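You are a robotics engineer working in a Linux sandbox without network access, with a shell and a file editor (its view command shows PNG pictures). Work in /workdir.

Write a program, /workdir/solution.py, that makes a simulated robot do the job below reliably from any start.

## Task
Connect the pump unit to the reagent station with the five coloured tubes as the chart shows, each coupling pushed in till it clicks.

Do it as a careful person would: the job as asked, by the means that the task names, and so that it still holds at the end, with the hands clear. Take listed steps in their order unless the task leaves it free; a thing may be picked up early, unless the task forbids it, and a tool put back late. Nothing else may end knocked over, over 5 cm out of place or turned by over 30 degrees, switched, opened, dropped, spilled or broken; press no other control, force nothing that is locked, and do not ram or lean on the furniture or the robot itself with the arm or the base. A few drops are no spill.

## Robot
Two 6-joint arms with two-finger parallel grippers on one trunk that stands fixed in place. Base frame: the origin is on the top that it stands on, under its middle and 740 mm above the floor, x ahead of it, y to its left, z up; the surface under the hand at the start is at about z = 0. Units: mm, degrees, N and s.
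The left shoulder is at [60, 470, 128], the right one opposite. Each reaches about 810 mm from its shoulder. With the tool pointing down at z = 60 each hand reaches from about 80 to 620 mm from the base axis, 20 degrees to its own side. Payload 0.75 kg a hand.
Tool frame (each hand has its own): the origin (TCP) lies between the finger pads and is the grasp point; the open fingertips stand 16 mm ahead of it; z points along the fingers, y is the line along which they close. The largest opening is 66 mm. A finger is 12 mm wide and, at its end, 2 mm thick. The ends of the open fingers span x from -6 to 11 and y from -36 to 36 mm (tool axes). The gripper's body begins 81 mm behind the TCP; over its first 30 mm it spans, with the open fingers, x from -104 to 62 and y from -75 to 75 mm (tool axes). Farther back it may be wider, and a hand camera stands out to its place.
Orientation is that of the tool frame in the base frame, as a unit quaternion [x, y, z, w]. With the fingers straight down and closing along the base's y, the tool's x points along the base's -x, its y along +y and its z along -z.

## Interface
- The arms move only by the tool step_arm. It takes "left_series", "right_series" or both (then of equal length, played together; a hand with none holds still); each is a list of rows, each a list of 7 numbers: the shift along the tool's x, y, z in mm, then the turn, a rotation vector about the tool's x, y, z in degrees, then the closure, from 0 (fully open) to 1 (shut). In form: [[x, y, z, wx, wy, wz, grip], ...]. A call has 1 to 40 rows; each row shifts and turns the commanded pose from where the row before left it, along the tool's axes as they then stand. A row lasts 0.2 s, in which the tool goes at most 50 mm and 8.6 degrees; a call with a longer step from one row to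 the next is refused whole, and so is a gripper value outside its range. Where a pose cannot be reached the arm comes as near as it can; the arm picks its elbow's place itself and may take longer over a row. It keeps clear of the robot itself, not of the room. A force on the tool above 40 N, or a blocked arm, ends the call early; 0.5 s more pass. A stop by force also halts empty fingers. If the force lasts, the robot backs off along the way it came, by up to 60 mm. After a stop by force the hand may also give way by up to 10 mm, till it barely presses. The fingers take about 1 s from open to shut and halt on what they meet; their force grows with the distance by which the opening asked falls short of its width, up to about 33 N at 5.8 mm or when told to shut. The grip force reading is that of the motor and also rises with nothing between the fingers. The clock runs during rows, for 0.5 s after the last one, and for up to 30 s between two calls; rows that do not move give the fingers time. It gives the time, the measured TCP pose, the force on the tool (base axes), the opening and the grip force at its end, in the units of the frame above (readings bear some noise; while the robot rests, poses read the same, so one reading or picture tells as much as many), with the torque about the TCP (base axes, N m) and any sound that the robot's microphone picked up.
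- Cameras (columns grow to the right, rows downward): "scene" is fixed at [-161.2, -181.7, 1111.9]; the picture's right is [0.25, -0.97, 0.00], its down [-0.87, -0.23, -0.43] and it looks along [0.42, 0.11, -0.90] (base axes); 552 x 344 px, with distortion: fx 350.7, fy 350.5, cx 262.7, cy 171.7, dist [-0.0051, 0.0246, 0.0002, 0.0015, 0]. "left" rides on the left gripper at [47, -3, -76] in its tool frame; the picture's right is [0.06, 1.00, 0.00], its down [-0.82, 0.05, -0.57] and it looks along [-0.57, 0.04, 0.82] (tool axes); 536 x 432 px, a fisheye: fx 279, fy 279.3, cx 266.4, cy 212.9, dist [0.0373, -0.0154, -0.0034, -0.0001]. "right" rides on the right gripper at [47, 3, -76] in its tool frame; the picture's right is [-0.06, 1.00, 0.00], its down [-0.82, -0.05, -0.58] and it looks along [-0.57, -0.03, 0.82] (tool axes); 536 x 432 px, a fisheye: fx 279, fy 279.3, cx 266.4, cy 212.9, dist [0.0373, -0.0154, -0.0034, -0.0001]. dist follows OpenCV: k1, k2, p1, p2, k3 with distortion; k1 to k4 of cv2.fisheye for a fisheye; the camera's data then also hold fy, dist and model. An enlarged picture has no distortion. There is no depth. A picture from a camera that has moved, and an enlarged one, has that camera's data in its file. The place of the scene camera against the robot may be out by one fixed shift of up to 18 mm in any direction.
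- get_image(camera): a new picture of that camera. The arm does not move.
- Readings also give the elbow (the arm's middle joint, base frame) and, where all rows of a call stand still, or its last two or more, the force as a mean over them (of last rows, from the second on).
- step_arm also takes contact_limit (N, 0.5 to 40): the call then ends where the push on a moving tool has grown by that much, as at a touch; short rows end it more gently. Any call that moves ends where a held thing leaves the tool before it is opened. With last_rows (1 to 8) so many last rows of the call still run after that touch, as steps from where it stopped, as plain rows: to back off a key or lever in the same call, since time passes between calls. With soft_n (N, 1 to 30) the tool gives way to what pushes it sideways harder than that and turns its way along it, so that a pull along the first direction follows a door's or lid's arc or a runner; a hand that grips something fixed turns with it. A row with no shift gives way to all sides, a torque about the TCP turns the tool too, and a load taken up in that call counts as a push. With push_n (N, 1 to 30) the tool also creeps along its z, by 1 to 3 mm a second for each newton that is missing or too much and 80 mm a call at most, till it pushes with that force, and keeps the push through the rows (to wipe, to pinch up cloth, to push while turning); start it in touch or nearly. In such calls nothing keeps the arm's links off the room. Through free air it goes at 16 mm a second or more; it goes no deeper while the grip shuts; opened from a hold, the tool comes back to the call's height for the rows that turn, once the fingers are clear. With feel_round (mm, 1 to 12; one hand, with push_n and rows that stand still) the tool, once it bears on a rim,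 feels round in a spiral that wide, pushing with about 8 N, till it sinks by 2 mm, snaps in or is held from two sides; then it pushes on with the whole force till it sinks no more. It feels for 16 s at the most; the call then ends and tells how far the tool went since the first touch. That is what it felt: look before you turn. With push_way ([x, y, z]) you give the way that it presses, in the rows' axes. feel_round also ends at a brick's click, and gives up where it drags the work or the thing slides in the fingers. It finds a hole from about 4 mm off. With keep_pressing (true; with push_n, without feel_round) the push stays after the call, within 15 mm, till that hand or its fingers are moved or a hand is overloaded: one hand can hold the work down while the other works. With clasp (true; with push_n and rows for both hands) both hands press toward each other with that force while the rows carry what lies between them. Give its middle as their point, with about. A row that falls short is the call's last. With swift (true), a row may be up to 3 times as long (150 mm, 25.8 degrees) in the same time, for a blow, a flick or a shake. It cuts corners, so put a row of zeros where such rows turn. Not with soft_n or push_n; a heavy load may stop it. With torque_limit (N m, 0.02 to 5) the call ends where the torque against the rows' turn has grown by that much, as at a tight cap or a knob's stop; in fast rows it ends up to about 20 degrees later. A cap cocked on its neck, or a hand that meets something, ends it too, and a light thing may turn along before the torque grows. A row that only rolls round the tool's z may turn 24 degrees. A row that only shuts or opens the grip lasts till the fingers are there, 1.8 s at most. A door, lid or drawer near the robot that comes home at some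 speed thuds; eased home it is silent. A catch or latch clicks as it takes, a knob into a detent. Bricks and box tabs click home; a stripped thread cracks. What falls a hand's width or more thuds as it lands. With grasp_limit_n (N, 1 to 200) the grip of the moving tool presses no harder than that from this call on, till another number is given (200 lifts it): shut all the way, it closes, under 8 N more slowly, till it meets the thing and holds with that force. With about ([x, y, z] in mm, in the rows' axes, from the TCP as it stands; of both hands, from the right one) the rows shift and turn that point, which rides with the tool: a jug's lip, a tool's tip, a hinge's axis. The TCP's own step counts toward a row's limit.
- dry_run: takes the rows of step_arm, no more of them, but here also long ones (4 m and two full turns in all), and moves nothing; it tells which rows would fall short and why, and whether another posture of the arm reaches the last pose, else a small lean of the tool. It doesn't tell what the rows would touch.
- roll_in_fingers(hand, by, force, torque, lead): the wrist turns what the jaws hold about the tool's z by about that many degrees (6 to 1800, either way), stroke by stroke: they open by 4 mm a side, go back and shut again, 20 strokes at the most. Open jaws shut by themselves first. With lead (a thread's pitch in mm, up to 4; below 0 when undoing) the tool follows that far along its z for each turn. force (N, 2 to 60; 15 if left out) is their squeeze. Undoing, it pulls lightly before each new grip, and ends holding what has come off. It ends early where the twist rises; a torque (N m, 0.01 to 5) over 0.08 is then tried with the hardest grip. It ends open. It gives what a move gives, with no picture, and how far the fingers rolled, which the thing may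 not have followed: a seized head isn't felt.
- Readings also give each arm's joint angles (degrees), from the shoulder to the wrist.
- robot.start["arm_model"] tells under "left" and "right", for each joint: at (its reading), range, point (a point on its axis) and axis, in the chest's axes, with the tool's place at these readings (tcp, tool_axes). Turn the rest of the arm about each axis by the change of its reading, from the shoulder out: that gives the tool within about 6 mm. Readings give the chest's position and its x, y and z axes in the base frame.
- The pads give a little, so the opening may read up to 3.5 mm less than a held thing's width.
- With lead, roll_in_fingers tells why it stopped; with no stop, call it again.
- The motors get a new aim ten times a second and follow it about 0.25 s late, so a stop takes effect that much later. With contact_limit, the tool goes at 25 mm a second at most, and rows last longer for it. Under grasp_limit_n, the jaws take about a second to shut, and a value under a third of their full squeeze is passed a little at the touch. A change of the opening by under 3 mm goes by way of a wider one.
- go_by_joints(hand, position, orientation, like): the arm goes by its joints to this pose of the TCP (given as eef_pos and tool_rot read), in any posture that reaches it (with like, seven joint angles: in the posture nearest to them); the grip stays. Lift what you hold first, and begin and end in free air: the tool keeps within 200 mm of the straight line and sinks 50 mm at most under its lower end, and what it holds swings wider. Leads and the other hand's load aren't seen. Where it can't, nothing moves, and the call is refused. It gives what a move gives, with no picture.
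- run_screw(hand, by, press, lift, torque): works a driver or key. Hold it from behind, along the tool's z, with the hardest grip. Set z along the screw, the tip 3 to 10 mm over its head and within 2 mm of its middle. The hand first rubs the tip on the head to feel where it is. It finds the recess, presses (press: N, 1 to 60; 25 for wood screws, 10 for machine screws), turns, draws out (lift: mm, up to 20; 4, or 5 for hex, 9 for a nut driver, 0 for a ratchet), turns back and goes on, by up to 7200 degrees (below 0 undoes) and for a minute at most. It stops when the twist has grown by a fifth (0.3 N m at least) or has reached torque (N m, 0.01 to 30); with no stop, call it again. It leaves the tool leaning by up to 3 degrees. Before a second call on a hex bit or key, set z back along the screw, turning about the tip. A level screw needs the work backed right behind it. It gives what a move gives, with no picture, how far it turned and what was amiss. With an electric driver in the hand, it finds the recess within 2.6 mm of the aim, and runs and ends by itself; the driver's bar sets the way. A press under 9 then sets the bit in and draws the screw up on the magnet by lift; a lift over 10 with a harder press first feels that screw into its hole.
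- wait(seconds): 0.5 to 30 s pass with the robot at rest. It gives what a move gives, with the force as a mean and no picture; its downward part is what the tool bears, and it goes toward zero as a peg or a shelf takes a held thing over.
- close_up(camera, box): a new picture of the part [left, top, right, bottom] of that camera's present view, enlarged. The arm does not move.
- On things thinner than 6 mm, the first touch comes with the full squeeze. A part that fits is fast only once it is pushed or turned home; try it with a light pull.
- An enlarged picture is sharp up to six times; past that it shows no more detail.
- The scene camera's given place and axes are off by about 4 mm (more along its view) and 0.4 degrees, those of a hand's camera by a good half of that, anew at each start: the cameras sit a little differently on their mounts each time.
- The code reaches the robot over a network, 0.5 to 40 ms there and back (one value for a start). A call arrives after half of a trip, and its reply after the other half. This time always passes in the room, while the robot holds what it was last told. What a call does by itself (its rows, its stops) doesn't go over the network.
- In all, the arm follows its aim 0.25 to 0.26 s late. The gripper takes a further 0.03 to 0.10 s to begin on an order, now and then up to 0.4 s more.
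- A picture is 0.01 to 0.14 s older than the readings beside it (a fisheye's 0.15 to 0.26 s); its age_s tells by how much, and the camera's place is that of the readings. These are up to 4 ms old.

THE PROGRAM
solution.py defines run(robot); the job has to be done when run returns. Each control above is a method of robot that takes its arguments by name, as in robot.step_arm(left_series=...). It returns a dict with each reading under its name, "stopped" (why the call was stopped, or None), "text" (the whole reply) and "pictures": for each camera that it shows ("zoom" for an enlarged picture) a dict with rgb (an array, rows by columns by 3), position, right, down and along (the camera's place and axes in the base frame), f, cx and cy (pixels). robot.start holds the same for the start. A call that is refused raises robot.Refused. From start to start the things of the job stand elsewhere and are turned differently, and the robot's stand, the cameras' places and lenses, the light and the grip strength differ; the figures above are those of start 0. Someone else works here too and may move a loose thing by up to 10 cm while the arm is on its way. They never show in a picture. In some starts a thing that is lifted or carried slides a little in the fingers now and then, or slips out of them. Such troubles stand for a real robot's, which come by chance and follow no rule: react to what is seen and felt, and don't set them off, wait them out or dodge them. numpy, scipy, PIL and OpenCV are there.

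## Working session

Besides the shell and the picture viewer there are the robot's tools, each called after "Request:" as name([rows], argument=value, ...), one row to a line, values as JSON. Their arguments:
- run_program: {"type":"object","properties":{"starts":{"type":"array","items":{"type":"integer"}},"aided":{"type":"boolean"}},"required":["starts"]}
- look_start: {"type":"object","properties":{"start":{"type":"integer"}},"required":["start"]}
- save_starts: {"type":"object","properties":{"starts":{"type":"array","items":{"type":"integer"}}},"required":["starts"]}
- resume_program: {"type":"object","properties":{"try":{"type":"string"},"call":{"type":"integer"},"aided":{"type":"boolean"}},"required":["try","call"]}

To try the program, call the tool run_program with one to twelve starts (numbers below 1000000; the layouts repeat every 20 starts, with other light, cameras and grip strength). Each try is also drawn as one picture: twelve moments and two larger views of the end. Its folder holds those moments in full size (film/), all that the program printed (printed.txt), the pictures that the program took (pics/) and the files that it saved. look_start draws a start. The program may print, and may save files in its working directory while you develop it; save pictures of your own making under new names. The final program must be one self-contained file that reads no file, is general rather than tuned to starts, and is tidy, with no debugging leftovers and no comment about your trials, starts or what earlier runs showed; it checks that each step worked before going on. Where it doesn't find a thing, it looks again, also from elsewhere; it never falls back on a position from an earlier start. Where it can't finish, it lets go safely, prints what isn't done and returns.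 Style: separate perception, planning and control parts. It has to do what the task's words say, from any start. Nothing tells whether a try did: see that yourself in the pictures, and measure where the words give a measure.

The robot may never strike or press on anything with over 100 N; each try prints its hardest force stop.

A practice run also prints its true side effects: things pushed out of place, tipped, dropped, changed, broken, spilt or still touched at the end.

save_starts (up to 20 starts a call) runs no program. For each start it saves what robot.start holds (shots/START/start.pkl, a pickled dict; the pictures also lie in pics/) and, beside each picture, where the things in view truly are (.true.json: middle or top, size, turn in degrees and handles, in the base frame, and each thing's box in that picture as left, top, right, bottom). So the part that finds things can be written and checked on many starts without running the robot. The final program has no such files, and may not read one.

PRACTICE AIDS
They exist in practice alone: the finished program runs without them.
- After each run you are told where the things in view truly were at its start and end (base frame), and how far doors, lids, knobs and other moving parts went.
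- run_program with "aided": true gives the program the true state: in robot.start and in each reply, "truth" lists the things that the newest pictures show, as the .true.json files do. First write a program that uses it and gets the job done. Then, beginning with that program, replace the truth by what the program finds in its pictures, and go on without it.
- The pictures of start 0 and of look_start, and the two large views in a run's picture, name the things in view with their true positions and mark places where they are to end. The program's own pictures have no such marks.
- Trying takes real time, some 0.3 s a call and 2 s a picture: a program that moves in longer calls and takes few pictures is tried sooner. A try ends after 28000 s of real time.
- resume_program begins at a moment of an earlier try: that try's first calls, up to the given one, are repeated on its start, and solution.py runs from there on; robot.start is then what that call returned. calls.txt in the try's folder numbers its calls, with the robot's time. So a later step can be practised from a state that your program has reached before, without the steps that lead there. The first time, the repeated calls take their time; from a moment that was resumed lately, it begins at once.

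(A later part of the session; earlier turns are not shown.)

```bash
cd /workdir && sed -n 720,1180p solution.py
```

```text
FOOT_RADIUS = 100.0
POLE_RADIUS = 48.0


def on_open_table(points):
    xy = points[..., :2]
    inside = np.all((xy > WORK_AREA[0]) & (xy < WORK_AREA[1]), axis=-1) & (np.linalg.norm(xy, axis=-1) > POLE_RADIUS)
    return inside & (np.linalg.norm(xy[..., None, :] - ARM_FEET, axis=-1).min(-1) > FOOT_RADIUS - 20)


class Sighting:
    """A thing seen by a camera: its place in that camera's axes, and how sure its distance is."""

    def __init__(self, arm, view, thing, local, distance_known):
        self.arm, self.view, self.thing = arm, view, thing
        self.way, self.distance = unit(local), np.linalg.norm(local)
        self.distance_weight = 1 / (1 + 0.02 * self.distance) if distance_known else 0.0


class Calibration:
    """Finds the joints' offsets, the scene camera's shift and the two units' places from shared sightings."""

    def __init__(self, arms, scene):
        self.arms, self.scene = arms, scene
        self.scene_shift = np.zeros(6)
        self.couplings = {}
        self.units = {}
        self.sightings = []
        self.ring_views = []

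    def add_view(self, view, arm=None):
        spread = (20, 20, 15, 3, 3, 30) if arm else DISTANT_SPREAD
        for colour in COLOURS:
            for fit in CouplingFinder(view, colour).find(on_open_table, spread, 0.85)[:2]:
                key = (colour, fit.pose.p[1] > 0)
                self.couplings.setdefault(key, level(*fit.pose.p[:2], BODY_HALF[2], fit.pose.heading))
                self.sightings.append(Sighting(arm, view, key, view.pose.inv()(fit.pose.p), arm is not None))
        if arm:
            self.ring_views.append((arm, view, view.rays(ring_centres(view))))

    def camera(self, arm, view):
        if arm is None:
            return self.scene.nudged(self.scene_shift) @ view.in_lens
        return arm.chain.forward(view.angles + arm.offsets) @ arm.camera @ view.in_lens

    def place_of(self, thing):
        if thing in self.couplings:
            return self.couplings[thing].p
        return self.units[thing[0]](port_place(thing[1]))

    def pack(self):
        units = [[*pose.p, pose.heading] for pose in self.units.values()]
        couplings = [pose.p[:2] for pose in self.couplings.values()]
        return np.concatenate([self.scene_shift, *(arm.offsets for arm in self.arms), *couplings, *units])

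    def unpack(self, x):
        values = iter(x)

        def take(count):
            return np.fromiter(values, float, count)

        self.scene_shift = take(6)
        for arm in self.arms:
            arm.offsets = take(6)
        self.couplings = {key: Pose(pose.R, (*take(2), BODY_HALF[2])) for key, pose in self.couplings.items()}
        self.units = {name: level(*take(4)) for name in self.units}

    def misses(self):
        cameras, misses = {}, []
        for s in self.sightings:
            if id(s.view) not in cameras:
                cameras[id(s.view)] = self.camera(s.arm, s.view).inv()
            local = cameras[id(s.view)](self.place_of(s.thing))
            along = local @ s.way
            across = (local - along * s.way) / (0.6 + 0.003 * s.distance if s.arm else 0.6)
            misses.append(across + s.way * (along - s.distance) * s.distance_weight)
        return np.reshape(misses, (-1, 3))

    def adjust(self):
        spread = np.r_[10, 10, 10, 0.4, 0.4, 0.4, np.tile([1.5, 1.0, 1.2, 3.5, 2.0, 2.5], len(self.arms))]
        start = self.pack()

        def residuals(x):
            self.unpack(x)
            misses = self.misses()
            damped = misses / (1 + (misses**2).sum(1, keepdims=True) / tolerance**2) ** 0.35
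            heights = [(pose.p[2] - PORT_HEIGHT) / 2 for pose in self.units.values()]
            return np.r_[damped.ravel(), heights, x[:len(spread)] / spread, (x - start)[len(spread):] / 100]

        x = start
        for tolerance in (20.0, 2.5):
            x = least_squares(residuals, x, max_nfev=12, xtol=1e-4).x
        self.unpack(x)

    def find_units(self):
        """Look for two rows of five evenly spaced rings; the left one is the pump's. Tells whether both were found."""
        seen = []
        for arm, view, rays in self.ring_views:
            camera = self.camera(arm, view)
            for ray in rays:
                way = camera.R @ ray
                if way[2] < -0.1:
                    distance = (PORT_HEIGHT - camera.p[2]) / way[2]
                    seen.append((arm, view, ray * distance, camera.p + way * distance))
        rows = port_rows(np.array([s[3] for s in seen]).reshape(-1, 3))
        if len(rows) < 2:
            return False
        self.units = dict(zip(("pump", "station"), sorted(rows[:2], key=lambda row: -row.p[1])))
        self.sightings = [s for s in self.sightings if s.thing in self.couplings]
        for arm, view, local, place in seen:
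            for thing in itertools.product(self.units, range(5)):
                miss = place - self.place_of(thing)
                if abs(miss[1]) < 18 and abs(miss[0]) < 25:
                    self.sightings.append(Sighting(arm, view, thing, local, False))
        return True

    def solve(self):
        """Fit everything to the sightings so far. Tells whether both units were found."""
        self.adjust()
        found = self.find_units()
        self.adjust()
        return found


# ---------------------------------------------------------------- planning: what to keep clear of

BAY = np.array([-625.0, 625.0])
NEAREST_WALL = 575.0
ELBOW_RADIUS, FOREARM_RADIUS = 67.0, 38.0
NEAREST_FACE = 290.0
PUMP_CASE, PUMP_HEADS = ((0, -146, 0), (200, 146, 168)), ((-11, -130, 88), (0, 130, 132))
CHART_STAND = ((180, -210, 0), (320, 210, 520))
STATION_CASE, BOTTLES = ((0, -147, 0), (200, 147, 100)), ((25, -135, 0), (120, 135, 265))
UNIT_BOXES = {"pump": [PUMP_CASE, PUMP_HEADS, CHART_STAND], "station": [STATION_CASE, BOTTLES]}


def box_points(low, high, spacing=16.0):
    """Points along the edges of a box."""
    ticks = [np.linspace(a, b, int(np.ceil((b - a) / spacing)) + 1) for a, b in zip(low, high)]
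    points = np.array(list(itertools.product(*ticks)))
    return points[((points == low) | (points == high)).sum(1) >= 2]


HAND_BODY = np.vstack([box_points((-20, -75, -106), (20, 75, -80)), box_points((42, -11, -97), (62, 11, -74)),
                       Pose(turn("y", 28), (-86, 0, -118))(box_points((-22, -22, -15), (22, 22, 15)))])


def hand_points(opening):
    """Points on the gripper's hull, in the tool's frame."""
    share = np.linspace(0, 1, 8)[:, None, None]
    edges = [finger[:4] * (1 - share) + finger[[5, 4, 6, 7]] * share for finger in fingers(opening)]
    return np.vstack([HAND_BODY, *(e.reshape(-1, 3) for e in edges)])


class Box:
    def __init__(self, pose, low, high):
        self.half = (np.array(high) - low) / 2
        self.inward = (pose @ Pose(None, low + self.half)).inv()

    def distance(self, points):
        beyond = np.abs(self.inward(points)) - self.half
        return np.linalg.norm(np.maximum(beyond, 0), axis=-1) + np.minimum(beyond.max(-1), 0)


class Room:
    """The fixed things, and the couplings that have been plugged in. The units stand midway between two side walls."""

    def __init__(self):
        self.units = [Box(Pose(), (NEAREST_FACE, -380, 0), (700, 380, 265))]
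        self.walls = np.clip(BAY, -NEAREST_WALL, NEAREST_WALL)
        self.plugs = {}

    @property
    def boxes(self):
        return [*self.units, *self.plugs.values()]

    def place_units(self, units):
        self.units = [Box(pose.shifted(-UP * pose.p[2]), *box)
                      for name, pose in units.items() for box in UNIT_BOXES[name]]
        self.walls = np.clip(BAY + np.mean([pose.p[1] for pose in units.values()]), *BAY)

    def add_plug(self, port):
        self.plugs[port] = Box(port, (RELIEF_END - BODY_HALF[0], -9, -9), (0, 9, 9))

    def remove_plug(self, port):
        del self.plugs[port]

    def hides(self, points, eye):
        """Which of the points have a box between them and the eye."""
        sight = points + np.linspace(0, 0.45, 60)[:, None, None] * (eye - points)
        return np.min([box.distance(sight) for box in self.boxes], axis=(0, 1)) < 0

    def distance(self, points):
        """How far each point is from the nearest thing other than the table."""
        xy = points[..., :2]
        feet = np.linalg.norm(xy[..., None, :] - ARM_FEET, axis=-1).min(-1) - FOOT_RADIUS
        walls = np.minimum(xy[..., 1] - self.walls[0], self.walls[1] - xy[..., 1])
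        return np.min([walls, np.linalg.norm(xy, axis=-1) - POLE_RADIUS, np.maximum(feet, points[..., 2] - 130),
                       *(box.distance(points) for box in self.boxes)], axis=0)

    def clearance(self, chain, q, hand):
        """The least distance of an arm at these joint angles, with these points on its tool, from the room's things."""
        tool, joints, _ = chain.links(q)
        elbow, wrist = joints[2], joints[4]
        share = np.linspace(0, 1, 7)[:, None]
        middles = np.vstack([elbow + share * (wrist - elbow), wrist + share * 0.4 * (tool.p - wrist)])
        radii = np.r_[ELBOW_RADIUS, np.full(len(middles) - 1, FOREARM_RADIUS)]
        return min(self.distance(tool(hand)).min(), (self.distance(middles) - radii).min())


# ---------------------------------------------------------------- planning: ways for an arm

JOINT_MARGIN = 9.0
ROUTE_MARGIN = 10.0
LEASH = 490.0
LEVER = np.array([5.0, 6.0, 5.0, 2.0, 3.0, 1.0])


class Blocked(Exception):
    """A move cannot be made, or was stopped on its way."""


def postures(chain, pose):
    """The joint angles for a pose with the elbow up and the wrist bent down, or None."""
    wrist = pose((0, 0, -200)) - chain.points[0]
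    swing = np.sign(chain.axes[0, 2]) * np.degrees(np.arctan2(wrist[1], wrist[0]))
    for spin in (0, 120, -120):
        q = chain.inverse(pose, (swing, 10, 110, 0, 70, spin))
        if q is not None:
            q = wrap(q)
            if q[4] > 12 and abs(q[3]) < 100 and chain.allows(q, JOINT_MARGIN):
                return q
    return None


def straight(chain, q, pose):
    """Joint angles along the straight line from q to a pose, or None if the arm cannot follow it."""
    start, path = chain.forward(q), [q]
    step = start.step_to(pose)
    count = int(max(1, np.ceil(np.linalg.norm(step[:3]) / 15), np.ceil(np.linalg.norm(step[3:]) / 6)))
    for k in range(1, count + 1):
        q = chain.inverse(start.nudged(step * k / count), q)
        if q is None or not chain.allows(q, JOINT_MARGIN - 3) or np.abs(q - path[-1]).max() > 25:
            return None
        path.append(q)
    return path


def apart(a, b):
    """Roughly how far the arm moves between two sets of joint angles (mm)."""
    return np.linalg.norm((b - a) * LEVER)


def swept(a, b):
    """Joint angles along the even turn of all joints from a to b."""
    return list(np.linspace(a, b, int(np.ceil(apart(a, b) / 18)) + 2))


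def join(chain, q, goal, free, stops):
    """A way from q to the goal through free joint angles, over two of the stops at the most; or None."""
    def leg(a, b):
        for path in (straight(chain, a, chain.forward(b)), swept(a, b)):
            if path and np.abs(path[-1] - b).max() < 1 and all(map(free, path)):
                return path
        return None

    direct = leg(q, goal)
    if direct:
        return direct
    outs, backs = [], []
    for stop in sorted(filter(free, stops()), key=lambda stop: apart(q, stop) + apart(stop, goal)):
        out, back = leg(q, stop), leg(stop, goal)
        if out and back:
            return out + back[1:]
        outs += [out] * bool(out)
        backs += [back] * bool(back)
    for out, back in itertools.product(outs[:8], backs[:8]):
        middle = leg(out[-1], back[0])
        if middle:
            return out + middle[1:] + back[1:]
    return None


def route(room, chain, q, goal, hand, heights, anchor=None):
    """A way from q to the goal's joint angles that is clear of the room and keeps the tool within these heights.

    It comes as close to things as its ends do only near those ends, if that can be helped.
    With an anchor, where the other end of a carried tube is fixed, it also leaves that tube slack."""
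    start, end = chain.forward(q), chain.forward(goal)
    low, high = min(heights[0], start.p[2] - 2, end.p[2] - 2), max(heights[1], start.p[2] + 5, end.p[2] + 5)
    ends = [(at, room.clearance(chain, at, hand) - 1) for at in (q, goal)]
    leash = anchor is not None and max(LEASH, *(np.linalg.norm(pose.p - anchor) + 5 for pose in (start, end)))

    def free(widening, at):
        place = chain.forward(at).p
        slack = anchor is None or np.linalg.norm(place - anchor) < leash
        margin = min(ROUTE_MARGIN, *(room_there + widening * apart(at, there) for there, room_there in ends))
        return slack and low < place[2] < high and room.clearance(chain, at, hand) > margin

    @functools.cache
    def stops():
        places = itertools.product((170, 230, 290, 360), np.sign(chain.points[0, 1]) * np.array([60, 180, 300, 440]),
                                   np.linspace(low + 15, high - 15, 3))
        poses = itertools.product((chain.forward((q + goal) / 2).R, start.R, end.R), places)
        return [stop for stop in (postures(chain, Pose(*pose)) for pose in poses) if stop is not None]

    for widening in (0.1, 0.03, 0.0):
        way = join(chain, q, goal, functools.partial(free, widening), stops)
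        if way:
            return way
    raise Blocked(f"no clear way to {end.p.round()}")


# ---------------------------------------------------------------- planning: grasps

HOVER = 55.0
BEST_PITCH = 38
LEAST_PLUG_PITCH = 30
ON_BODY, ON_RELIEF = -1.0, -21.0
TUBE_GRASPS = (45.0, 200.0)
SHIFT_COST = 25.0
LEAST_MOVE = 35.0
EASY_SPIN = 155.0
COUPLING_LOW, COUPLING_HIGH = (RELIEF_END, -8, -8), (NOSE_TIP, 8, 8)


def upright(coupling):
    """The coupling's pose without any roll about its axis, and with its slope kept within bounds."""
    slope = np.clip(np.degrees(np.arcsin(coupling.R[2, 0])), -15, 15)
    return Pose(turn("z", coupling.heading) @ turn("y", -slope), coupling.p)


class Grasp:
    """A way to hold a coupling by the sides of its body or, where there is no room for that, farther back along it.

    The fingers lean toward the nose by pitch and round the coupling's axis by roll; a flipped hand has its camera
    over the nose. Only a hand that leans well toward the nose fits in front of a port."""

    def __init__(self, pitch, roll, flipped, opening, along=ON_BODY):
        self.pitch, self.roll, self.flipped, self.opening, self.along = pitch, roll, flipped, opening, along
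        self.can_plug = pitch >= LEAST_PLUG_PITCH and not flipped and along == ON_BODY
        self.least_width, self.most_width = (12.0, 17.5) if along == ON_BODY else (3.0, 10.5)
        self.hand = hand_points(opening)
        self.way_out = turn("x", roll) @ UP
        R = hand_pose((0, 0, 0), 0, pitch, roll).R @ turn("z", 180 * flipped)
        grip = Pose(R, np.array([along, 0, -0.5]) - R @ FINGERTIP)
        self.rise = max(0.0, 1 - BODY_HALF[2] - grip(self.hand)[:, 2].min())
        self.grip = grip.shifted(UP * self.rise)
        self.cost = (0.2 * abs(roll) + 0.1 * abs(pitch - BEST_PITCH) + 2 * flipped - 0.1 * opening + self.rise
                     + SHIFT_COST * (not self.can_plug) + 10 * (along == ON_RELIEF))

    def at(self, coupling, height=0.0):
        return upright(coupling) @ self.grip.shifted(self.way_out * height)

    def is_like(self, other):
        return (self.flipped, self.along) == (other.flipped, other.along) and abs(self.roll - other.roll) < 15

    def crowding(self, coupling, others):
        return crowding(self.at(coupling)(self.hand), others, 4.0)

    def held(self):
        """The coupling's pose in the tool's frame once the pads have squared it up."""
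        return Grasp(self.pitch, 0, self.flipped, self.opening).grip.inv()


def all_grasps():
    rolls = (0, 10, -10, 20, -20, 30, -30, 38, -38)
    ways = [*itertools.product((38, 30, 15, 0, -15), rolls, (False, True), [25]),
            *itertools.product((30, 15, 0), rolls, (False, True), (20, 15), [ON_RELIEF])]
    return sorted((grasp for grasp in itertools.starmap(Grasp, ways) if grasp.rise < 3), key=lambda grasp: grasp.cost)


GRASPS = all_grasps()


def approach(arm, grasp, coupling, margin):
    """The joint angles at the grasp, if the arm can come down to it with this clearance; else None."""
    if arm.room.distance(grasp.at(coupling)(grasp.hand)).min() < margin:
        return None
    above = postures(arm.chain, grasp.at(coupling, HOVER))
    way = above is not None and straight(arm.chain, above, grasp.at(coupling))
    return way[-1] if way and all(arm.room.clearance(arm.chain, q, grasp.hand) >= margin for q in way) else None


def turns_short_way(arm, q, grasp, coupling, port):
    """Whether the wrist can turn a coupling to its port without winding the tube round the hand."""
    there = postures(arm.chain, port @ Pose(None, (-50, 0, 0)) @ grasp.held().inv())
    if there is None:
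        return False
    turned = arm.side * ((there[5] - q[5]) - (there[0] - q[0]))
    return abs(turned - wrap(port.heading - coupling.heading)) < 150


def crowding(points, others, margin):
    """How far the points reach into this margin round the other couplings."""
    return sum(max(0.0, margin - Box(other, COUPLING_LOW, COUPLING_HIGH).distance(points).min()) for other in others)


def choose_grasp(arm, coupling, port, others, failed, may_wind):
    """The best grasp of a coupling (None if there is none), and whether it can be plugged in from that grasp.

    Grasps count as worse if they are like the failed ones, if their pads would meet the body's edges and not its
    sides, or if they leave the wrist no room to turn the coupling toward its port."""
    best, least = (None, False), np.inf
    spin = arm.side * np.clip(wrap(port.heading - coupling.heading), -100, 100)
    for grasp in GRASPS:
        askew = abs((roll_of(coupling) - grasp.roll + 45) % 90 - 45) * (grasp.along == ON_BODY)
        cost = grasp.cost + 0.3 * max(0.0, askew - 12) + 0.3 * max(0.0, askew - 25)
        cost += 6 * sum(map(grasp.is_like, failed))
        q = approach(arm, grasp, coupling, -1.0) if cost < least else None
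        if q is not None:
            direct = grasp.can_plug and (may_wind or turns_short_way(arm, q, grasp, coupling, port))
            tight = max(0.0, 7 - arm.room.clearance(arm.chain, q, grasp.hand))
            cost += 0.7 * tight**2 + 3 * grasp.crowding(coupling, others)
            if not direct:
                cost += SHIFT_COST * grasp.can_plug + 0.1 * max(0.0, abs(q[5] + spin) - EASY_SPIN)
            if cost < least:
                best, least = (grasp, direct), cost
    return best


def choose_tube_grasp(arm, stretches, coupling):
    """A grasp of the stretch of tube that is nearest to a coupling and has plenty of room; or None.

    With it comes the pose that the coupling would have if the tube ran straight on from there."""
    for stretch in sorted(stretches, key=lambda stretch: np.linalg.norm(stretch.p - coupling.p)):
        way = stretch.inv()(coupling.p)
        behind = np.linalg.norm(way)
        ahead = stretch @ level(0, 0, 1, 180 * (way[0] < 0)) @ Pose(None, (behind, 0, 0))
        for pitch, flipped in itertools.product((0, 15, -15), (False, True)):
            grasp = Grasp(pitch, 0, flipped, 20, -behind)
            if TUBE_GRASPS[0] < behind < TUBE_GRASPS[1] and approach(arm, grasp, ahead, 10.0) is not None:
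                return grasp, ahead
    return None


def can_plug_from(arm, coupling, port):
    """Whether the easiest grasp has plenty of room at a coupling, and can take it from there to its port."""
    q = approach(arm, GRASPS[0], coupling, 15.0)
    return q is not None and abs(q[5]) < EASY_SPIN and turns_short_way(arm, q, GRASPS[0], coupling, port)


def choose_spot(arm, grasp, coupling, port, others, anchor, share):
    """A place to which this grasp can take a coupling and where it can be grasped for plugging in; else right below.

    It is sought round the point that lies this share of the way to the front of the port. The coupling is only
    turned toward its port, and it must still do if its tube swings it back half of the way."""
    middle = coupling.p + share * (port((-100, 0, 0)) - coupling.p)
    to_port = wrap(port.heading - coupling.heading)
    steps = np.arange(-180, 181, 20)
    swings = [np.sign(to_port) * swing for swing in (0, 20, 45, 70, 100, 130) if swing < abs(to_port) + 20]
    moves = itertools.product(steps, steps, swings)
    for dx, dy, swing in sorted(moves, key=lambda m: np.hypot(*m[:2]) + abs(m[2] - share * to_port)):
        spot = level(middle[0] + dx, middle[1] + dy, BODY_HALF[2], coupling.heading + swing)
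        if np.linalg.norm((spot.p - coupling.p)[:2]) < LEAST_MOVE or arm.room.distance(spot.p) < 80:
            continue
        if anchor is not None and np.linalg.norm(spot.p - anchor) > LEASH:
            continue
        if crowding(spot(box_points((-45, -18, 0), (35, 18, 1), 9)), others, 8.0):
            continue
        if all(can_plug_from(arm, spot @ Pose(turn("z", -back)), port) for back in {0, swing / 2}):
```

```bash
cd /workdir && sed -n 1180,1500p solution.py
```

```text
        if all(can_plug_from(arm, spot @ Pose(turn("z", -back)), port) for back in {0, swing / 2}):
            down = approach(arm, grasp, spot, 8.0)
            if down is not None and abs(down[5] - arm.q[5]) < 150:
                return spot
    return level(*coupling.p[:2], BODY_HALF[2], coupling.heading)


# ---------------------------------------------------------------- control: one arm

FULL_OPENING = 66.0
ANY_FORCE = 200.0
# For each joint, in degrees: a fixed part, and a part for each metre of the lever that the arm's weight has on it.
SAG = np.array([[0.0, 0.25, 0.07, 0.0, 0.0, 0.0], [0.0, -3.0, -2.4, -9.3, -6.6, 0.0]])
DEAD_BAND = np.array([[0.25, 0.07, 0.29, 0.08, 0.04, 0.26], [0.0, 1.35, 0.6, 2.0, 2.0, 0.0]])
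STIFFNESS = np.array([1400.0, 3500.0, 3200.0, 900.0, 1400.0, 170.0])
ROW_TIME = 0.2
STILL = np.zeros(6)


class Arm:
    """One arm. Its joint angles q and its pose are true ones: the readings with the joints' offsets added."""

    def __init__(self, robot, name, room):
        self.robot, self.name, self.room = robot, name, room
        self.side = 1 if name == "left" else -1
        self.chain = Chain(robot.start["arm_model"][name], np.array(robot.start["chest position"]))
        self.offsets = np.zeros(6)
        self.trim = np.zeros(6)
        self.closure = 0.0
        self.clicks = 0
        self.take(robot.start)
        self.command, self.adrift = self.read, True
        self.lens = View(robot.start["pictures"][name])
        self.camera = self.given_camera = self.read.inv() @ self.lens.pose

    def take(self, reply):
        self.read = Pose(Rotation.from_quat(reply[self.name + "_tool_rot"]).as_matrix(), reply[self.name + "_eef_pos"])
        angles = np.array(reply[self.name + "_joint angles"])[Chain.JOINTS]
        rounded = self.chain.forward(angles).p
        slopes = self.chain.slopes(angles, rounded).T
        self.angles = angles + np.degrees(np.linalg.pinv(slopes) @ (self.read.p - rounded))
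        self.opening = reply[self.name + "_width"]

    @property
    def q(self):
        return self.angles + self.offsets

    @property
    def pose(self):
        return self.chain.forward(self.q)

    @property
    def is_holding(self):
        return self.closure == 1 and self.opening > 2

    def synchronise(self):
        """Make the commanded pose a known one, which it is not after a move that was stopped or fell short."""
        with contextlib.suppress(self.robot.Refused):
            reply = self.robot.go_by_joints(hand=self.name, position=self.read.p.tolist(),
                                            orientation=Rotation.from_matrix(self.read.R).as_quat().tolist(),
                                            like=np.insert(self.angles, 2, 0).tolist())
            self.command, self.adrift = self.read, False
            self.take(reply)

    def send(self, rows, **limits):
        series = [[*map(float, row), self.closure] for row in rows]
        try:
            reply = self.robot.step_arm(**{self.name + "_series": series}, **limits)
        except self.robot.Refused as refusal:
            raise Blocked(str(refusal)) from refusal
        self.take(reply)
        self.clicks += clicked(reply)
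        for row in rows:
            self.command = self.command.nudged(row)
        if reply["stopped"] or "out of reach" in reply["text"]:
            self.command, self.adrift = self.read, True
        if reply["stopped"]:
            raise Blocked(reply["stopped"])

    def drag(self, angles):
        """By how much each joint hangs behind its command under the arm's weight, and how far friction adds to that."""
        tool, points, axes = self.chain.links(angles)
        levers = -np.cross(axes, 0.75 * points[4] + 0.25 * tool.p - points)[:, 2] / 1000
        return SAG[0] + SAG[1] * levers + self.trim, DEAD_BAND[0] + DEAD_BAND[1] * np.abs(levers)

    def follow(self, path, speed=200.0, opening=None, touching=False, **limits):
        """Take the joints along a path, each commanded ahead by what its friction and load hold it back.

        What is still missing at the end goes into the next move, unless the tool may be touching something."""
        if self.adrift:
            self.synchronise()
        if opening is not None:
            self.closure = closure_for(opening)
        path = np.array(path) - self.offsets
        poses = [self.chain.forward(q) for q in path]
        steps = np.array([a.step_to(b) for a, b in zip(poses, poses[1:])])
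        shifts, turns = np.linalg.norm(steps.reshape(-1, 2, 3), axis=2).T
        clock = np.r_[0, np.cumsum(np.maximum(shifts / (ROW_TIME * speed), turns / 7) + 1e-6)]
        ticks = np.linspace(0, clock[-1], int(np.ceil(clock[-1])) + 1)
        stops = np.column_stack([np.interp(ticks, clock, joint) for joint in path.T])
        commands, lead = [self.command], self.lead()
        for before, stop in zip(stops, stops[1:]):
            sag, band = self.drag(stop)
            moving = np.abs(stop - before) > 0.08
            lead = np.where(moving, np.sign(stop - before) * band, np.clip(lead, -0.7 * band, 0.7 * band))
            commands.append(self.chain.forward(stop + lead + sag))
        rows = [row for a, b in zip(commands, commands[1:]) for row in split(a, b)] + [STILL]
        for k in range(0, len(rows), 40):
            self.send(rows[k:k + 40], **limits)
        if not touching and not self.adrift:
            self.trim = np.clip(self.trim + 0.3 * (path[-1] - self.angles), -0.6, 0.6)

    def lead(self):
        commanded = self.chain.inverse(self.command, self.angles)
        return np.zeros(6) if commanded is None else commanded - self.angles - self.drag(self.angles)[0]

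    def press(self, q, point, force):
        """Command the joints as far beyond q as makes the soft arm exert this force (N) at a point of the tool."""
        beyond = self.chain.slopes(q, point) @ force / STIFFNESS
        angles = q - self.offsets
        self.send(split(self.command, self.chain.forward(angles + self.drag(angles)[0] + beyond)) + [STILL])

    def move(self, *poses, **options):
        """Take the tool through the poses along straight lines."""
        path = [self.q]
        for pose in poses:
            line = straight(self.chain, path[-1], pose)
            if line is None:
                raise Blocked(f"the {self.name} arm does not reach {pose.p.round()}")
            path += line[1:]
        self.follow(path, **options)

    def travel(self, pose, heights=(85, 330), load=np.zeros((0, 3)), anchor=None, **options):
        """Take the tool to a pose by a way that is clear of the room."""
        if not self.has_room_at(pose, options.get("opening", self.opening), -3.0):
            raise Blocked(f"the {self.name} arm does not reach {pose.p.round()}")
        hand = np.vstack([hand_points(self.opening), load])
        self.follow(route(self.room, self.chain, self.q, postures(self.chain, pose), hand, heights, anchor), **options)

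    def has_room_at(self, pose, opening, margin):
        q = postures(self.chain, pose)
        return q is not None and self.room.clearance(self.chain, q, hand_points(opening)) >= margin

    def withdraw(self, shifts, speed=100.0):
        """Move by the first of the shifts that leaves the arm room, or else by the one that leaves it the most."""
        hand = hand_points(self.opening)
        ways = [way for way in (straight(self.chain, self.q, self.pose.shifted(shift)) for shift in shifts) if way]
        if not ways:
            raise Blocked(f"the {self.name} arm cannot draw back")
        self.follow(max(ways, key=lambda way: min(2.0, self.room.clearance(self.chain, way[-1], hand))), speed)

    def settle(self, pose, within, tries=3, touching=False):
        """Work the tool closer to the pose than one move gets it."""
        for _ in range(tries):
            if np.linalg.norm(self.pose.p - pose.p) < within:
                break
            self.move(pose, speed=50.0, touching=touching)

    def grip(self, opening, force=ANY_FORCE):
        self.closure = closure_for(opening)
        self.send([STILL] * 3, grasp_limit_n=force)

    def look(self, at=None, margin=0):
        """A picture from the hand's camera; if points are given, enlarged to them with a margin in pixels."""
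        if at is None:
            view = View(self.robot.get_image(camera=self.name)["pictures"][self.name])
        else:
            box = self.lens.box_round(self.lens.project(np.reshape(at, (-1, 3)), self.pose @ self.camera), margin)
            view = View(self.robot.close_up(camera=self.name, box=box)["pictures"]["zoom"])
        view.angles, view.tool, view.opening = self.angles, self.pose, self.opening
        view.in_lens = Pose() if at is None else Pose((self.read @ self.given_camera).R.T @ view.pose.R)
        view.pose = self.pose @ self.camera @ view.in_lens
        return view


def closure_for(opening):
    return max(0.0, 1 - opening / FULL_OPENING)


def clicked(reply):
    return any(line.startswith("heard") and ("snap" in line or "click" in line) for line in reply["text"].splitlines())


def split(start, end):
    """Rows from one commanded pose to another, as many as the limits of a row call for."""
    step = start.step_to(end)
    count = int(max(1, np.ceil(np.linalg.norm(step[:3]) / 49), np.ceil(np.linalg.norm(step[3:]) / 8.5)))
    stops = [start.nudged(step * k / count) for k in range(count + 1)]
    return [a.step_to(b) for a, b in zip(stops, stops[1:])]


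# ---------------------------------------------------------------- skills: getting to know the place

PARK = (300.0, 470.0, 320.0)
LOOKOUTS = [((230, 150, 190), 0, 48), ((225, 50, 120), 20, 35), ((200, 150, 130), 70, 25), ((180, 290, 90), 90, 35)]
MORE_LOOKOUTS = [((230, 80, 170), 0, 48), ((225, 230, 130), 15, 48), ((220, 120, 130), -20, 40)]
CHART_LOOKS = [(14, 0), (19, 25), (10, -25)]
UNIT_OF = {"left": "pump", "right": "station"}


def own_side(arm, position, heading, pitch):
    return hand_pose(np.multiply(position, (1, arm.side, 1)), arm.side * heading, pitch)


def park(arm):
    arm.travel(own_side(arm, PARK, 0, 0), speed=240.0)


def face_view(arm, unit_pose, aside=0):
    """An enlarged picture of a unit's row of ports and of the labels under it."""
    arm.travel(unit_pose @ hand_pose((-80, aside, 100), 0, 36), opening=FULL_OPENING)
    return arm.look(unit_pose([(0, y, z) for y in (-140, 140) for z in (-58, 20)]), 8)


def chart_view(arm, pump, heading):
    """An enlarged picture of the chart; the heading swings the fingers off one of its columns."""
    arm.travel(pump @ hand_pose((-80, 0, 190), heading, 44), opening=FULL_OPENING)
    corners = [(0, y, z) for y in (-CHART_HALF_WIDTH, CHART_HALF_WIDTH) for z in (0, CHART_HEIGHT)]
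    return arm.look((pump @ CHART)(corners), 4)


def study_chart(arms, units, faces):
    """For each unit, the port that the chart gives each colour. What is unclear is looked at again from elsewhere."""
    chart = {}
    for arm in arms:
        name = UNIT_OF[arm.name]
        for heading, aside in CHART_LOOKS:
            with contextlib.suppress(Blocked):
                if aside:
                    park(arms[0])
                    faces[name] = face_view(arm, units[name], aside)
                    park(arm)
                of_chart = chart_view(arms[0], units["pump"], arm.side * heading)
                chart[name] = read_chart(name, of_chart, faces[name], units)
            if chart.get(name):
                break
        else:
            raise Blocked(f"the chart's column for the {name} could not be read")
    park(arms[0])
    return chart


class Overhead:
    """The fixed scene camera."""

    def __init__(self, robot):
        self.robot = robot
        self.lens = View(robot.start["pictures"]["scene"])
        self.given = self.pose = self.lens.pose

    def look(self, at):
        """A picture enlarged to these points."""
        box = self.lens.box_round(self.lens.project(at, self.pose), 0)
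        view = View(self.robot.close_up(camera="scene", box=box)["pictures"]["zoom"])
        view.in_lens = self.given.inv() @ view.pose
        view.pose = self.pose @ view.in_lens
        return view

    def tiles(self):
        tile = np.array([(0, 0, 0), (310, 0, 0), (0, 380, 0), (310, 380, 0)])
        return [self.look(tile + (x, y, 0)) for x in (-40, 210) for y in (-510, -190, 130)]


def look_round(arm, lookouts, calibration):
    """Take pictures from the lookouts; the fingers in them show how the camera sits on the hand."""
    views = []
    for lookout in lookouts:
        arm.travel(own_side(arm, *lookout))
        views.append(arm.look())
    park(arm)
    shifts = [shift for shift in map(fingertip_shift, views) if shift is not None]
    if shifts:
        arm.camera = arm.camera.shifted(-np.median(shifts, axis=0))
    for view in views:
        view.pose = view.tool @ arm.camera @ view.in_lens
        calibration.add_view(view, arm)


def survey(arms, overhead, room):
    """Look at the table from above and with both hands, and work out where everything truly stands.

    Gives the calibration, and a picture of each unit's face."""
    calibration = Calibration(arms, overhead.given)
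    for arm in arms:
        park(arm)
    for view in overhead.tiles():
        calibration.add_view(view)
    for lookouts in (LOOKOUTS, MORE_LOOKOUTS):
        for arm in arms:
            look_round(arm, lookouts, calibration)
        if calibration.solve():
            break
    else:
        raise Blocked("the two units' ports were not found")
    room.place_units(calibration.units)
    faces = {}
    for arm in arms:
        name = UNIT_OF[arm.name]
        faces[name] = face_view(arm, calibration.units[name])
        calibration.add_view(faces[name], arm)
        park(arm)
    calibration.solve()
    room.place_units(calibration.units)
    overhead.pose = overhead.given.nudged(calibration.scene_shift)
    return calibration, faces


# ---------------------------------------------------------------- skills: handling a coupling

SHALLOWEST_HOLD = 3.5
CARRY_HEIGHTS = (70, 125)
LET_GO_HEIGHT = 32.0
GENTLE_STOP = 25.0
LIGHT_GRIP = 10.0
ENTERED, SEATED = 4.5, 14.0
LOOK_GAP, LOOK_DROP = 30.0, 7.0
PUSHES = (5.0, 10.0, 15.0, 20.0, 25.0, 30.0)
CENTRING = 1.5
TEST_PULL, LAST_PUSH = 7.0, 18.0
AIMS = [(0, 0, 0), (0, 0, 0), (0, 0, -1), (0, 0, 1), (0, 1, 0), (0, -1, 0)]
PORT_LOOKS = [((-70, 0, 70), 25), ((-95, 0, 70), 0), ((-70, 35, 70), 25), ((-70, -35, 70), 25)]
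```

```bash
cd /workdir && sed -n 1500,2020p solution.py
```

```text
PORT_LOOKS = [((-70, 0, 70), 25), ((-95, 0, 70), 0), ((-70, 35, 70), 25), ((-70, -35, 70), 25)]
SIGHT_LINE = np.array([1.0, 0.0, -0.4])
NOSE_POINT = np.array([NOSE_TIP, 0.0, 0.0])
COUPLING_POINTS = box_points(COUPLING_LOW, COUPLING_HIGH)


class Lost(Exception):
    """A coupling is not where it was expected, or not in the hand as it should be."""


class Unseen(Lost):
    """A loose coupling does not show where it was expected."""


def in_plain_view(room, view):
    return lambda places: on_open_table(places) & ~room.hides(places, view.pose.p)


def loose_in(view, colour, room):
    return CouplingFinder(view, colour).likely(in_plain_view(room, view))


def loose_near(arm, colour, guess):
    """A close look at a loose coupling: its pose, None if it is not there, or the guess if the fingers hide it."""
    view = arm.look(guess.p, 110)
    finder = CouplingFinder(view, colour)
    seen = finder.near(guess, in_plain_view(arm.room, view))
    return guess if seen is None and finder.in_sight(guess) < 0.5 else seen


def spot_coupling(arm, colour, guess):
    """Where the hand's camera sees a loose coupling: at the guessed pose, or else anywhere round it."""
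    seen = loose_near(arm, colour, guess)
    if seen is not None and seen is not guess:
        return seen
    near = [pose for pose in loose_in(arm.look(), colour, arm.room) if np.linalg.norm(pose.p - guess.p) < 160]
    if not near:
        raise Unseen("it is not to be seen where it lay")
    return min(near, key=lambda pose: np.linalg.norm(pose.p - guess.p))


def views_round(arm, face):
    """Pictures of the table from one lookout after another; face is how far ahead the units stand."""
    lookouts = [(face - 120, 150, 0, 0), (face - 120, 250, 60, -15), (260, 400, 0, -20), (170, 200, 90, 0),
                (200, 150, 0, -45), (face - 120, 0, 0, 0), (150, 50, 150, 15), (100, 200, 120, -15)]
    for x, y, heading, pitch in lookouts:
        with contextlib.suppress(Blocked):
            arm.travel(own_side(arm, (x, y, 150), heading, pitch), opening=FULL_OPENING)
            yield arm.look()


def search(arm, colour, face, wanted):
    """Look over the table from several places for a loose coupling at a wanted pose. Gives that pose, or None."""
    poses = (pose for view in views_round(arm, face) for pose in loose_in(view, colour, arm.room))
    return next(filter(wanted, poses), None)


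def differs(a, b, shift, degrees):
    return np.linalg.norm(a.p - b.p) > shift or abs(wrap(a.heading - b.heading)) > degrees


def hover_over(arm, colour, coupling, choose):
    """Bring the open hand over a coupling, and choose the grasp anew for as long as it is not as it was thought to lie.

    Gives the coupling's pose, the grasp (None if there is none), and whether it can be plugged in from that grasp."""
    for _ in range(4):
        grasp, direct = choose(coupling)
        if grasp is None:
            return coupling, None, False
        arm.travel(grasp.at(coupling, HOVER), opening=grasp.opening)
        planned, coupling = coupling, spot_coupling(arm, colour, coupling)
        if not differs(planned, coupling, 15, 12):
            grasp_now, direct_now = choose(coupling)
            if grasp_now is not None and grasp_now.is_like(grasp) and abs(grasp_now.pitch - grasp.pitch) < 20:
                return coupling, grasp_now, direct_now
            if approach(arm, grasp, coupling, -2.0) is not None and abs(roll_of(coupling) - roll_of(planned)) < 20:
                return coupling, grasp, direct
    raise Lost("it does not keep its place")


def pick_up(arm, colour, grasp, coupling):
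    """Come down on a coupling by sight, grip it and lift it. Tells whether it sits squarely in the fingers."""
    arm.move(grasp.at(coupling, 18), speed=90.0, opening=grasp.opening)
    seen = loose_near(arm, colour, coupling)
    if seen is None or differs(coupling, seen, 8, 10):
        raise Lost("it is no longer where the fingers are coming down")
    shut_on(arm, grasp, seen)
    square = squeeze(arm, grasp)
    arm.move(grasp.at(seen, HOVER), speed=80.0)
    square = square or squeeze(arm, grasp)
    check_hold(arm, grasp)
    return square


def pick_up_by_tube(arm, colour, coupling, face):
    """Lift the tube, with a light grip, close behind a coupling that cannot be grasped itself. Gives the grasp."""
    def hover_at_tube(views):
        for view in views:
            stretches = CouplingFinder(view, colour).stretches(in_plain_view(arm.room, view))
            hold = choose_tube_grasp(arm, stretches, coupling)
            if hold:
                arm.travel(hold[0].at(hold[1], HOVER), opening=hold[0].opening)
                return hold
        raise Lost("neither it nor its tube can be grasped")

    grasp, ahead = hover_at_tube(views_round(arm, face))
    grasp, ahead = hover_at_tube([arm.look(grasp.at(ahead).p, 110)])
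    arm.move(grasp.at(ahead, 18), speed=90.0)
    shut_on(arm, grasp, ahead)
    arm.move(grasp.at(ahead, HOVER), speed=80.0)
    check_hold(arm, grasp)
    return grasp


def shut_on(arm, grasp, coupling):
    """Come down as far as the fingers can, and shut them lightly, as a tube might wedge itself under their tips."""
    arm.settle(grasp.at(coupling, 18), 2.0)
    with contextlib.suppress(Blocked):
        arm.move(grasp.at(coupling), speed=25.0, touching=True, contact_limit=GENTLE_STOP)
        arm.settle(grasp.at(coupling), 1.3, 2, touching=True)
    arm.grip(0, LIGHT_GRIP)
    if arm.opening < grasp.least_width:
        raise Lost("the fingers missed it")


def squeeze(arm, grasp):
    """Grip hard if the coupling sits squarely in the fingers, and tell whether it does.

    Held by its edges or together with a tube, it would shoot out."""
    square = arm.opening < grasp.most_width
    if square:
        arm.grip(0)
    return square


def check_hold(arm, grasp):
    if arm.opening < grasp.least_width:
        raise Lost("it slipped out")


def put_down(arm, grasp, spot, anchor):
    arm.travel(grasp.at(spot, HOVER), CARRY_HEIGHTS, grasp.grip.inv()(COUPLING_POINTS), anchor, speed=130.0)
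    check_hold(arm, grasp)
    arm.move(grasp.at(spot, 20), speed=100.0)
    with contextlib.suppress(Blocked):
        arm.move(grasp.at(spot, 4), speed=25.0, touching=True, contact_limit=GENTLE_STOP)
    arm.grip(30)
    arm.move(grasp.at(spot, HOVER), speed=120.0)


def tool_for(port, held, gap):
    """The tool's pose that puts a held coupling's nose on a port's axis, this far before the face."""
    axis = held.R[:, 0]
    across = unit(np.array([0, 1, 0]) - axis * axis[1])
    squared = Pose(np.column_stack([axis, across, np.cross(axis, across)]), held.p)
    return port @ Pose(None, (-NOSE_TIP - gap, 0, 0)) @ squared.inv()


def nose_in(port, arm, held):
    """Where the nose's tip is in the port's frame; its x is the depth to which it has entered."""
    return (port.inv() @ arm.pose @ held)(NOSE_POINT)


def can_push(arm, port, held):
    """Whether a coupling sits deep and straight enough in the fingers, and leaves the hand room, to be pushed home."""
    pitch = np.degrees(np.arcsin(held.R[2, 0]))
    firm = held.inv()(FINGERTIP)[2] < SHALLOWEST_HOLD and abs(pitch - BEST_PITCH) < 16
    return firm and arm.has_room_at(tool_for(port, held, -SEATED), arm.opening, 0.0)


def take_sight(arm, colour, port, held):
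    """See the held coupling and its port in one picture, from a little below so that the one does not hide the other.

    Gives the port's pose and the coupling's in the tool; or None if either does not show, or if the hand
    cannot push the coupling home as it holds it."""
    for drop in (LOOK_DROP, 2 * LOOK_DROP):
        arm.settle(tool_for(port, held, LOOK_GAP).shifted(-UP * drop), 3.0)
        view = arm.look([port.p, (arm.pose @ held).p], 70)
        coupling = CouplingFinder(view, colour).in_fingers(view.tool @ held)
        if coupling is not None:
            held = view.tool.inv() @ coupling
            seen = refit_port(view, port, finger_hulls(view) + [hull_of(view, coupling(part)) for part in (BODY, NOSE)])
            if seen is not None:
                return (seen, held) if can_push(arm, seen, held) else None
    return None


def line_up(arm, port, held):
    """Bring the nose close before the hole, in short steps that make up for the joints' friction."""
    arm.move(tool_for(port, held, 14), speed=60.0)
    for gap in (7.0, 4.0, 3.5, 3.0, 2.5, 2.0):
        arm.move(tool_for(port, held, gap), speed=30.0)
        if gap < 5 and np.linalg.norm(nose_in(port, arm, held)[1:]) < 0.7:
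            break


def push_home(arm, port, held):
    """Push the coupling in with a growing force till it clicks, try it with a light pull, and push once more.

    The hand is steered back to the line on which the nose has entered, since a cocked coupling jams.
    Tells whether the coupling is fast, and the depth that the nose reached."""
    inward, clicks = port.R[:, 0], arm.clicks
    with contextlib.suppress(Blocked):
        arm.move(tool_for(port, held, -3), speed=25.0, touching=True)
        track = [nose_in(port, arm, held)]
        for force in PUSHES:
            strayed = track[-1] - track[:2][-1]
            q = arm.chain.inverse(arm.pose.shifted(inward * min(5.0, SEATED - track[-1][0])), arm.q)
            arm.press(arm.q if q is None else q, port.p, port.R @ np.r_[force, -CENTRING * strayed[1:]])
            track.append(nose_in(port, arm, held))
            if arm.clicks > clicks or track[-1][0] < (ENTERED if force > PUSHES[0] else 0.5):
                break
    home, depth = arm.q, nose_in(port, arm, held)[0]
    if arm.clicks == clicks:
        return False, depth
    arm.press(home, port.p, -inward * TEST_PULL)
    holds = nose_in(port, arm, held)[0] > depth - 2
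    with contextlib.suppress(Blocked):
        arm.press(home, port.p, inward * LAST_PUSH)
        arm.press(arm.q, port.p, np.zeros(3))
    return holds, depth


def plug_in(arm, colour, grasp, port, anchor):
    """Carry the held coupling to its port and push it in till it clicks. Tells whether it did; the hand keeps hold.

    Where the nose meets the face tells how far off the distances in the picture are; the next aim allows for that."""
    held, misjudged = grasp.held(), 0.0
    arrivals = [tool_for(port, held, LOOK_GAP).shifted(UP * up) for up in (20, 10, 0, -LOOK_DROP)]
    arrival = next((pose for pose in arrivals if arm.has_room_at(pose, arm.opening, 2.0)), arrivals[-1])
    try:
        arm.travel(arrival, CARRY_HEIGHTS, held(COUPLING_POINTS), anchor, speed=150.0)
    except Blocked:
        return False
    for aim in AIMS:
        sight = take_sight(arm, colour, port, held)
        check_hold(arm, grasp)
        if sight is None:
            break
        seen, held = sight
        target = seen @ Pose(None, aim + misjudged * SIGHT_LINE)
        line_up(arm, target, held)
        fast, depth = push_home(arm, target, held)
        if fast:
            return True
        if depth < ENTERED:
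            misjudged = np.clip(misjudged + 0.6 * (depth - 1), -4, 3)
        arm.move(tool_for(target, held, 10), speed=60.0)
    arm.withdraw([UP * up - port.R[:, 0] * back for back, up in ((10, 25), (0, 15), (0, 5))], 60.0)
    return False


def release(arm, port):
    arm.grip(32)
    arm.withdraw([UP * up - port.R[:, 0] * back for back, up in ((30, 45), (15, 35), (5, 28), (5, 20))])


def let_go(arm):
    """Open the fingers. What they hold in the air is first drawn back and lowered, as far as it goes freely."""
    back = arm.pose.shifted(-40 * arm.pose.R[:, 2] * (1, 1, 0))
    low = Pose(back.R, (*back.p[:2], LET_GO_HEIGHT))
    if arm.is_holding and arm.pose.p[2] > LET_GO_HEIGHT + 15 and arm.has_room_at(low, arm.opening, 2.0):
        with contextlib.suppress(Blocked):
            arm.move(back, low, speed=25.0, touching=True, contact_limit=GENTLE_STOP)
    arm.grip(max(32, arm.opening))


def retire(arm):
    """Let go, draw the hand back from wherever it was stopped, and park it."""
    let_go(arm)
    retreats = [(30, 25), (0, 40), (20, 0), (0, 20)]
    for k in range(len(retreats)):
        with contextlib.suppress(Blocked):
            arm.withdraw([UP * up - arm.pose.R[:, 2] * back for back, up in retreats[k:]])
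            return park(arm)
    park(arm)


def seat_of(port):
    return port @ Pose(None, (-BODY_HALF[0], 0, 0))


def is_in_port(view, colour, port):
    return CouplingFinder(view, colour).fills(seat_of(port))


def look_at_port(arm, colour, port):
    """Whether the hand's camera shows the coupling in the port from any of several places."""
    for position, pitch in PORT_LOOKS:
        with contextlib.suppress(Blocked):
            arm.travel(port @ hand_pose(position, 0, pitch), opening=FULL_OPENING)
            if is_in_port(arm.look(seat_of(port).p, 70), colour, port):
                return True
    return False


def draw_from_port(arm, port):
    """Grasp a coupling that hangs in its port without being fast, and draw it out. Gives the grasp."""
    coupling, grasp = seat_of(port) @ Pose(None, (-5, 0, 0)), Grasp(BEST_PITCH, 0, False, 34)
    arm.travel(grasp.at(coupling, 25), opening=grasp.opening)
    shut_on(arm, grasp, coupling)
    arm.grip(0)
    arm.move(arm.pose.shifted(-25 * port.R[:, 0]), speed=25.0, touching=True, contact_limit=GENTLE_STOP)
    check_hold(arm, grasp)
    return grasp


# ---------------------------------------------------------------- the job

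ATTEMPTS = 6


class End:
    """One end of a tube: its port, the arm that works it, and where its coupling was last seen."""

    def __init__(self, colour, arm, port, pose):
        self.colour, self.arm, self.port, self.pose = colour, arm, port, pose
        self.other = None
        self.plugged = False
        self.may_hang = False
        self.was_missed = False
        self.failures = 0
        self.shifts = 0
        self.failed_grasps = []
        self.empty_places = []

    def __str__(self):
        return f"the {self.colour} coupling for the {UNIT_OF[self.arm.name]}"

    @property
    def anchor(self):
        return self.other.port.p if self.other.plugged else None

    def may_lie_at(self, pose):
        """Whether what looks like a coupling of this colour is neither the tube's other end nor a false alarm."""
        other = None if self.other.plugged else self.other.pose
        return (other is None or np.linalg.norm(pose.p - other.p) > 40) and not self.was_sought_at(pose)

    def was_sought_at(self, pose):
        return any(np.linalg.norm(pose.p - place) < 20 for place in self.empty_places)


def assign(ends, poses):
    """Give the open ends of one tube, left before right, the poses found for its couplings (the surest come first)."""
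    if len(ends) == 1 or len(poses) > 1:
        for end, pose in zip(ends, sorted(poses[:len(ends)], key=lambda pose: -pose.p[1])):
            end.pose = pose
    elif poses:
        ends[int(poses[0].p[1] < 0)].pose = poses[0]


class Job:
    def __init__(self, robot):
        self.room = Room()
        self.arms = [Arm(robot, name, self.room) for name in UNIT_OF]
        self.overhead = Overhead(robot)
        self.units = {}
        self.ends = []

    def prepare(self):
        calibration, faces = survey(self.arms, self.overhead, self.room)
        self.units = calibration.units
        chart = study_chart(self.arms, self.units, faces)
        for colour in COLOURS:
            pair = [End(colour, arm, self.units[name] @ Pose(None, port_place(chart[name][colour])),
                        calibration.couplings.get((colour, arm.side > 0)))
                    for arm, name in zip(self.arms, UNIT_OF.values())]
            pair[0].other, pair[1].other = pair[1], pair[0]
            self.ends += pair

    def open_ends(self):
        return [end for end in self.ends if not end.plugged]

    def others(self, end):
        return [other.pose for other in self.open_ends() if other is not end and other.pose is not None]

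    def look_from_above(self):
        """Find the loose couplings anew with the scene camera; both arms are parked."""
        views = self.overhead.tiles()
        for colour in COLOURS:
            ends = [end for end in self.open_ends() if end.colour == colour]
            if ends:
                fits = distinct(fit for view in views for fit in
                                CouplingFinder(view, colour).find(in_plain_view(self.room, view), DISTANT_SPREAD))
                assign(ends, [fit.pose for fit in fits if not any(end.was_sought_at(fit.pose) for end in ends)])

    def grasp_for(self, end, pose):
        return choose_grasp(end.arm, pose, end.port, self.others(end), end.failed_grasps, end.shifts >= 2)

    def next_end(self):
        """Couplings close to the units go first, since plugged-in tubes would be in the way of grasping them.

        One that has not been seen is sought before that. Those that are hemmed in, or have given trouble, wait."""
        def delay(end):
            if end.pose is None:
                return 300.0 * end.was_missed
            grasp, _ = self.grasp_for(end, end.pose)
            if grasp is None:
                return 600.0
            from_units = min(box.distance(end.pose.p) for box in self.room.units)
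            return from_units + 25 * grasp.crowding(end.pose, self.others(end))

        waiting = [end for end in self.open_ends() if end.failures < ATTEMPTS]
        return min(waiting, key=lambda end: delay(end) + 40 * end.failures, default=None)

    def seek(self, end):
        end.pose = search(end.arm, end.colour, end.port.p[0], end.may_lie_at)
        end.was_missed = end.may_hang = end.pose is None
        if end.was_missed:
            end.empty_places.clear()
            raise Lost("it was not found")

    def take_up(self, end):
        """Pick a coupling up from the table. Gives the grasp, and whether it can be plugged in from that.

        One that cannot be grasped where it lies, or has got away from three grasps in a row, is taken by its tube."""
        end.pose, grasp, direct = hover_over(end.arm, end.colour, end.pose, functools.partial(self.grasp_for, end))
        if grasp is None or len(end.failed_grasps) >= 3:
            end.failed_grasps.clear()
            return pick_up_by_tube(end.arm, end.colour, end.pose, end.port.p[0]), False
        end.failed_grasps.append(grasp)
        square = pick_up(end.arm, end.colour, grasp, end.pose)
        if square or not direct:
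            end.failed_grasps.clear()
        return grasp, direct and square

    def connect(self, end, hanging):
        """Plug one end in; if it cannot be held well for that where it lies, first move it to a better place."""
        arm = end.arm
        for k in range(3):
            grasp, direct = (draw_from_port(arm, end.port), True) if hanging and k == 0 else self.take_up(end)
            end.may_hang = direct
            if direct and plug_in(arm, end.colour, grasp, end.port, end.anchor):
                end.plugged = True
                self.room.add_plug(end.port)
                release(arm, end.port)
                return
            self.shift(end, grasp)
            end.may_hang = False
        raise Lost("three grasps have not got it into its port")

    def shift(self, end, grasp):
        """Lay the held coupling down where it can be grasped well: by turns near by and in front of its port."""
        arm = end.arm
        check_hold(arm, grasp)
        coupling = arm.pose @ grasp.grip.inv()
        spot = choose_spot(arm, grasp, coupling, end.port, self.others(end), end.anchor, end.shifts % 2)
        end.shifts += 1
        put_down(arm, grasp, spot, end.anchor)
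        end.pose = spot

    def work_on(self, end):
        try:
            hanging, end.may_hang = end.may_hang and self.shows_in_port(end), False
            if hanging or end.pose is not None:
                self.connect(end, hanging)
            else:
                self.seek(end)
            park(end.arm)
        except (Lost, Blocked) as trouble:
            print(f"Trouble with {end}: {trouble}")
            end.failures += 1
            if isinstance(trouble, Unseen):
                end.empty_places.append(end.pose.p)
                end.pose = None
            retire(end.arm)

    def shows_in_port(self, end):
        """Whether the scene camera, or else a closer look from the hand, shows the coupling in its port."""
        view = self.overhead.look(end.port([(x, y, 0) for x in (-110, 70) for y in (-90, 90)]))
        if is_in_port(view, end.colour, end.port):
            return True
        seen = look_at_port(end.arm, end.colour, end.port)
        retire(end.arm)
        return seen

    def inspect(self):
        """Look at all plugged-in ends; those that have come out are open again. Tells whether all were in place."""
        out = [end for end in self.ends if end.plugged and not self.shows_in_port(end)]
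        for end in out:
            print(f"Trouble with {end}: it is no longer in its port")
            end.plugged, end.may_hang, end.pose = False, False, None
            end.failures += 1
            self.room.remove_plug(end.port)
        return not out

    def step(self):
        """Do the next piece of work. Tells whether there was any."""
        end = self.next_end()
        if end:
            self.work_on(end)
        elif self.inspect():
            return False
        if self.open_ends():
            self.look_from_above()
        return True


def run(robot):
    job = Job(robot)
    try:
        job.prepare()
        while job.step():
            pass
    except (Blocked, robot.Refused) as trouble:
        print(f"The work cannot go on: {trouble}")
        for arm in job.arms:
            with contextlib.suppress(Blocked, robot.Refused):
                retire(arm)
    undone = [str(end) for end in job.open_ends()] if job.ends else ["all five tubes"]
    print("Not connected: " + ", ".join(undone) if undone else "All five tubes are connected.")
```

```bash
cd /workdir && awk 'length>120' solution.py | wc -l; python3 -m pyflakes solution.py 2>&1 | head; python3 - <<'E'
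import re,ast,collections
s=open('solution.py').read()
t=ast.parse(s)
names=[]
for n in ast.walk(t):
    if isinstance(n,(ast.FunctionDef,ast.ClassDef)): names.append(n.name)
for n in t.body:
    if isinstance(n,ast.Assign):
        for x in n.targets:
            names+= [y.id for y in ast.walk(x) if isinstance(y,ast.Name)]
print([n for n in set(names) if len(re.findall(r'\b'+n+r'\b',s))<2])
print(re.findall(r'open\(|pickle|truth|DEBUG|log\b',s))
E
cp solution.py dev/solution_033_clean.py; ls runs | sed 's/.*start//' | sort -n | uniq | tr '\n' ' '
```

```text
0
python3.13: No module named pyflakes
['__matmul__', 'run', '__call__', '__str__']
['log', 'log', 'log']
0 1 2 3 4 5 6 7 8 9 10 11 12 13 14 15 16 17 18 19 101 103 109 112 113 114 115 116 119 120 122 124 125 126 127 128 131 132 133 137 138 140 141 143 145 147 148 149 150 151 153 155 157 160 162 164 165 168 169 172 174 175 176 177 179 
```

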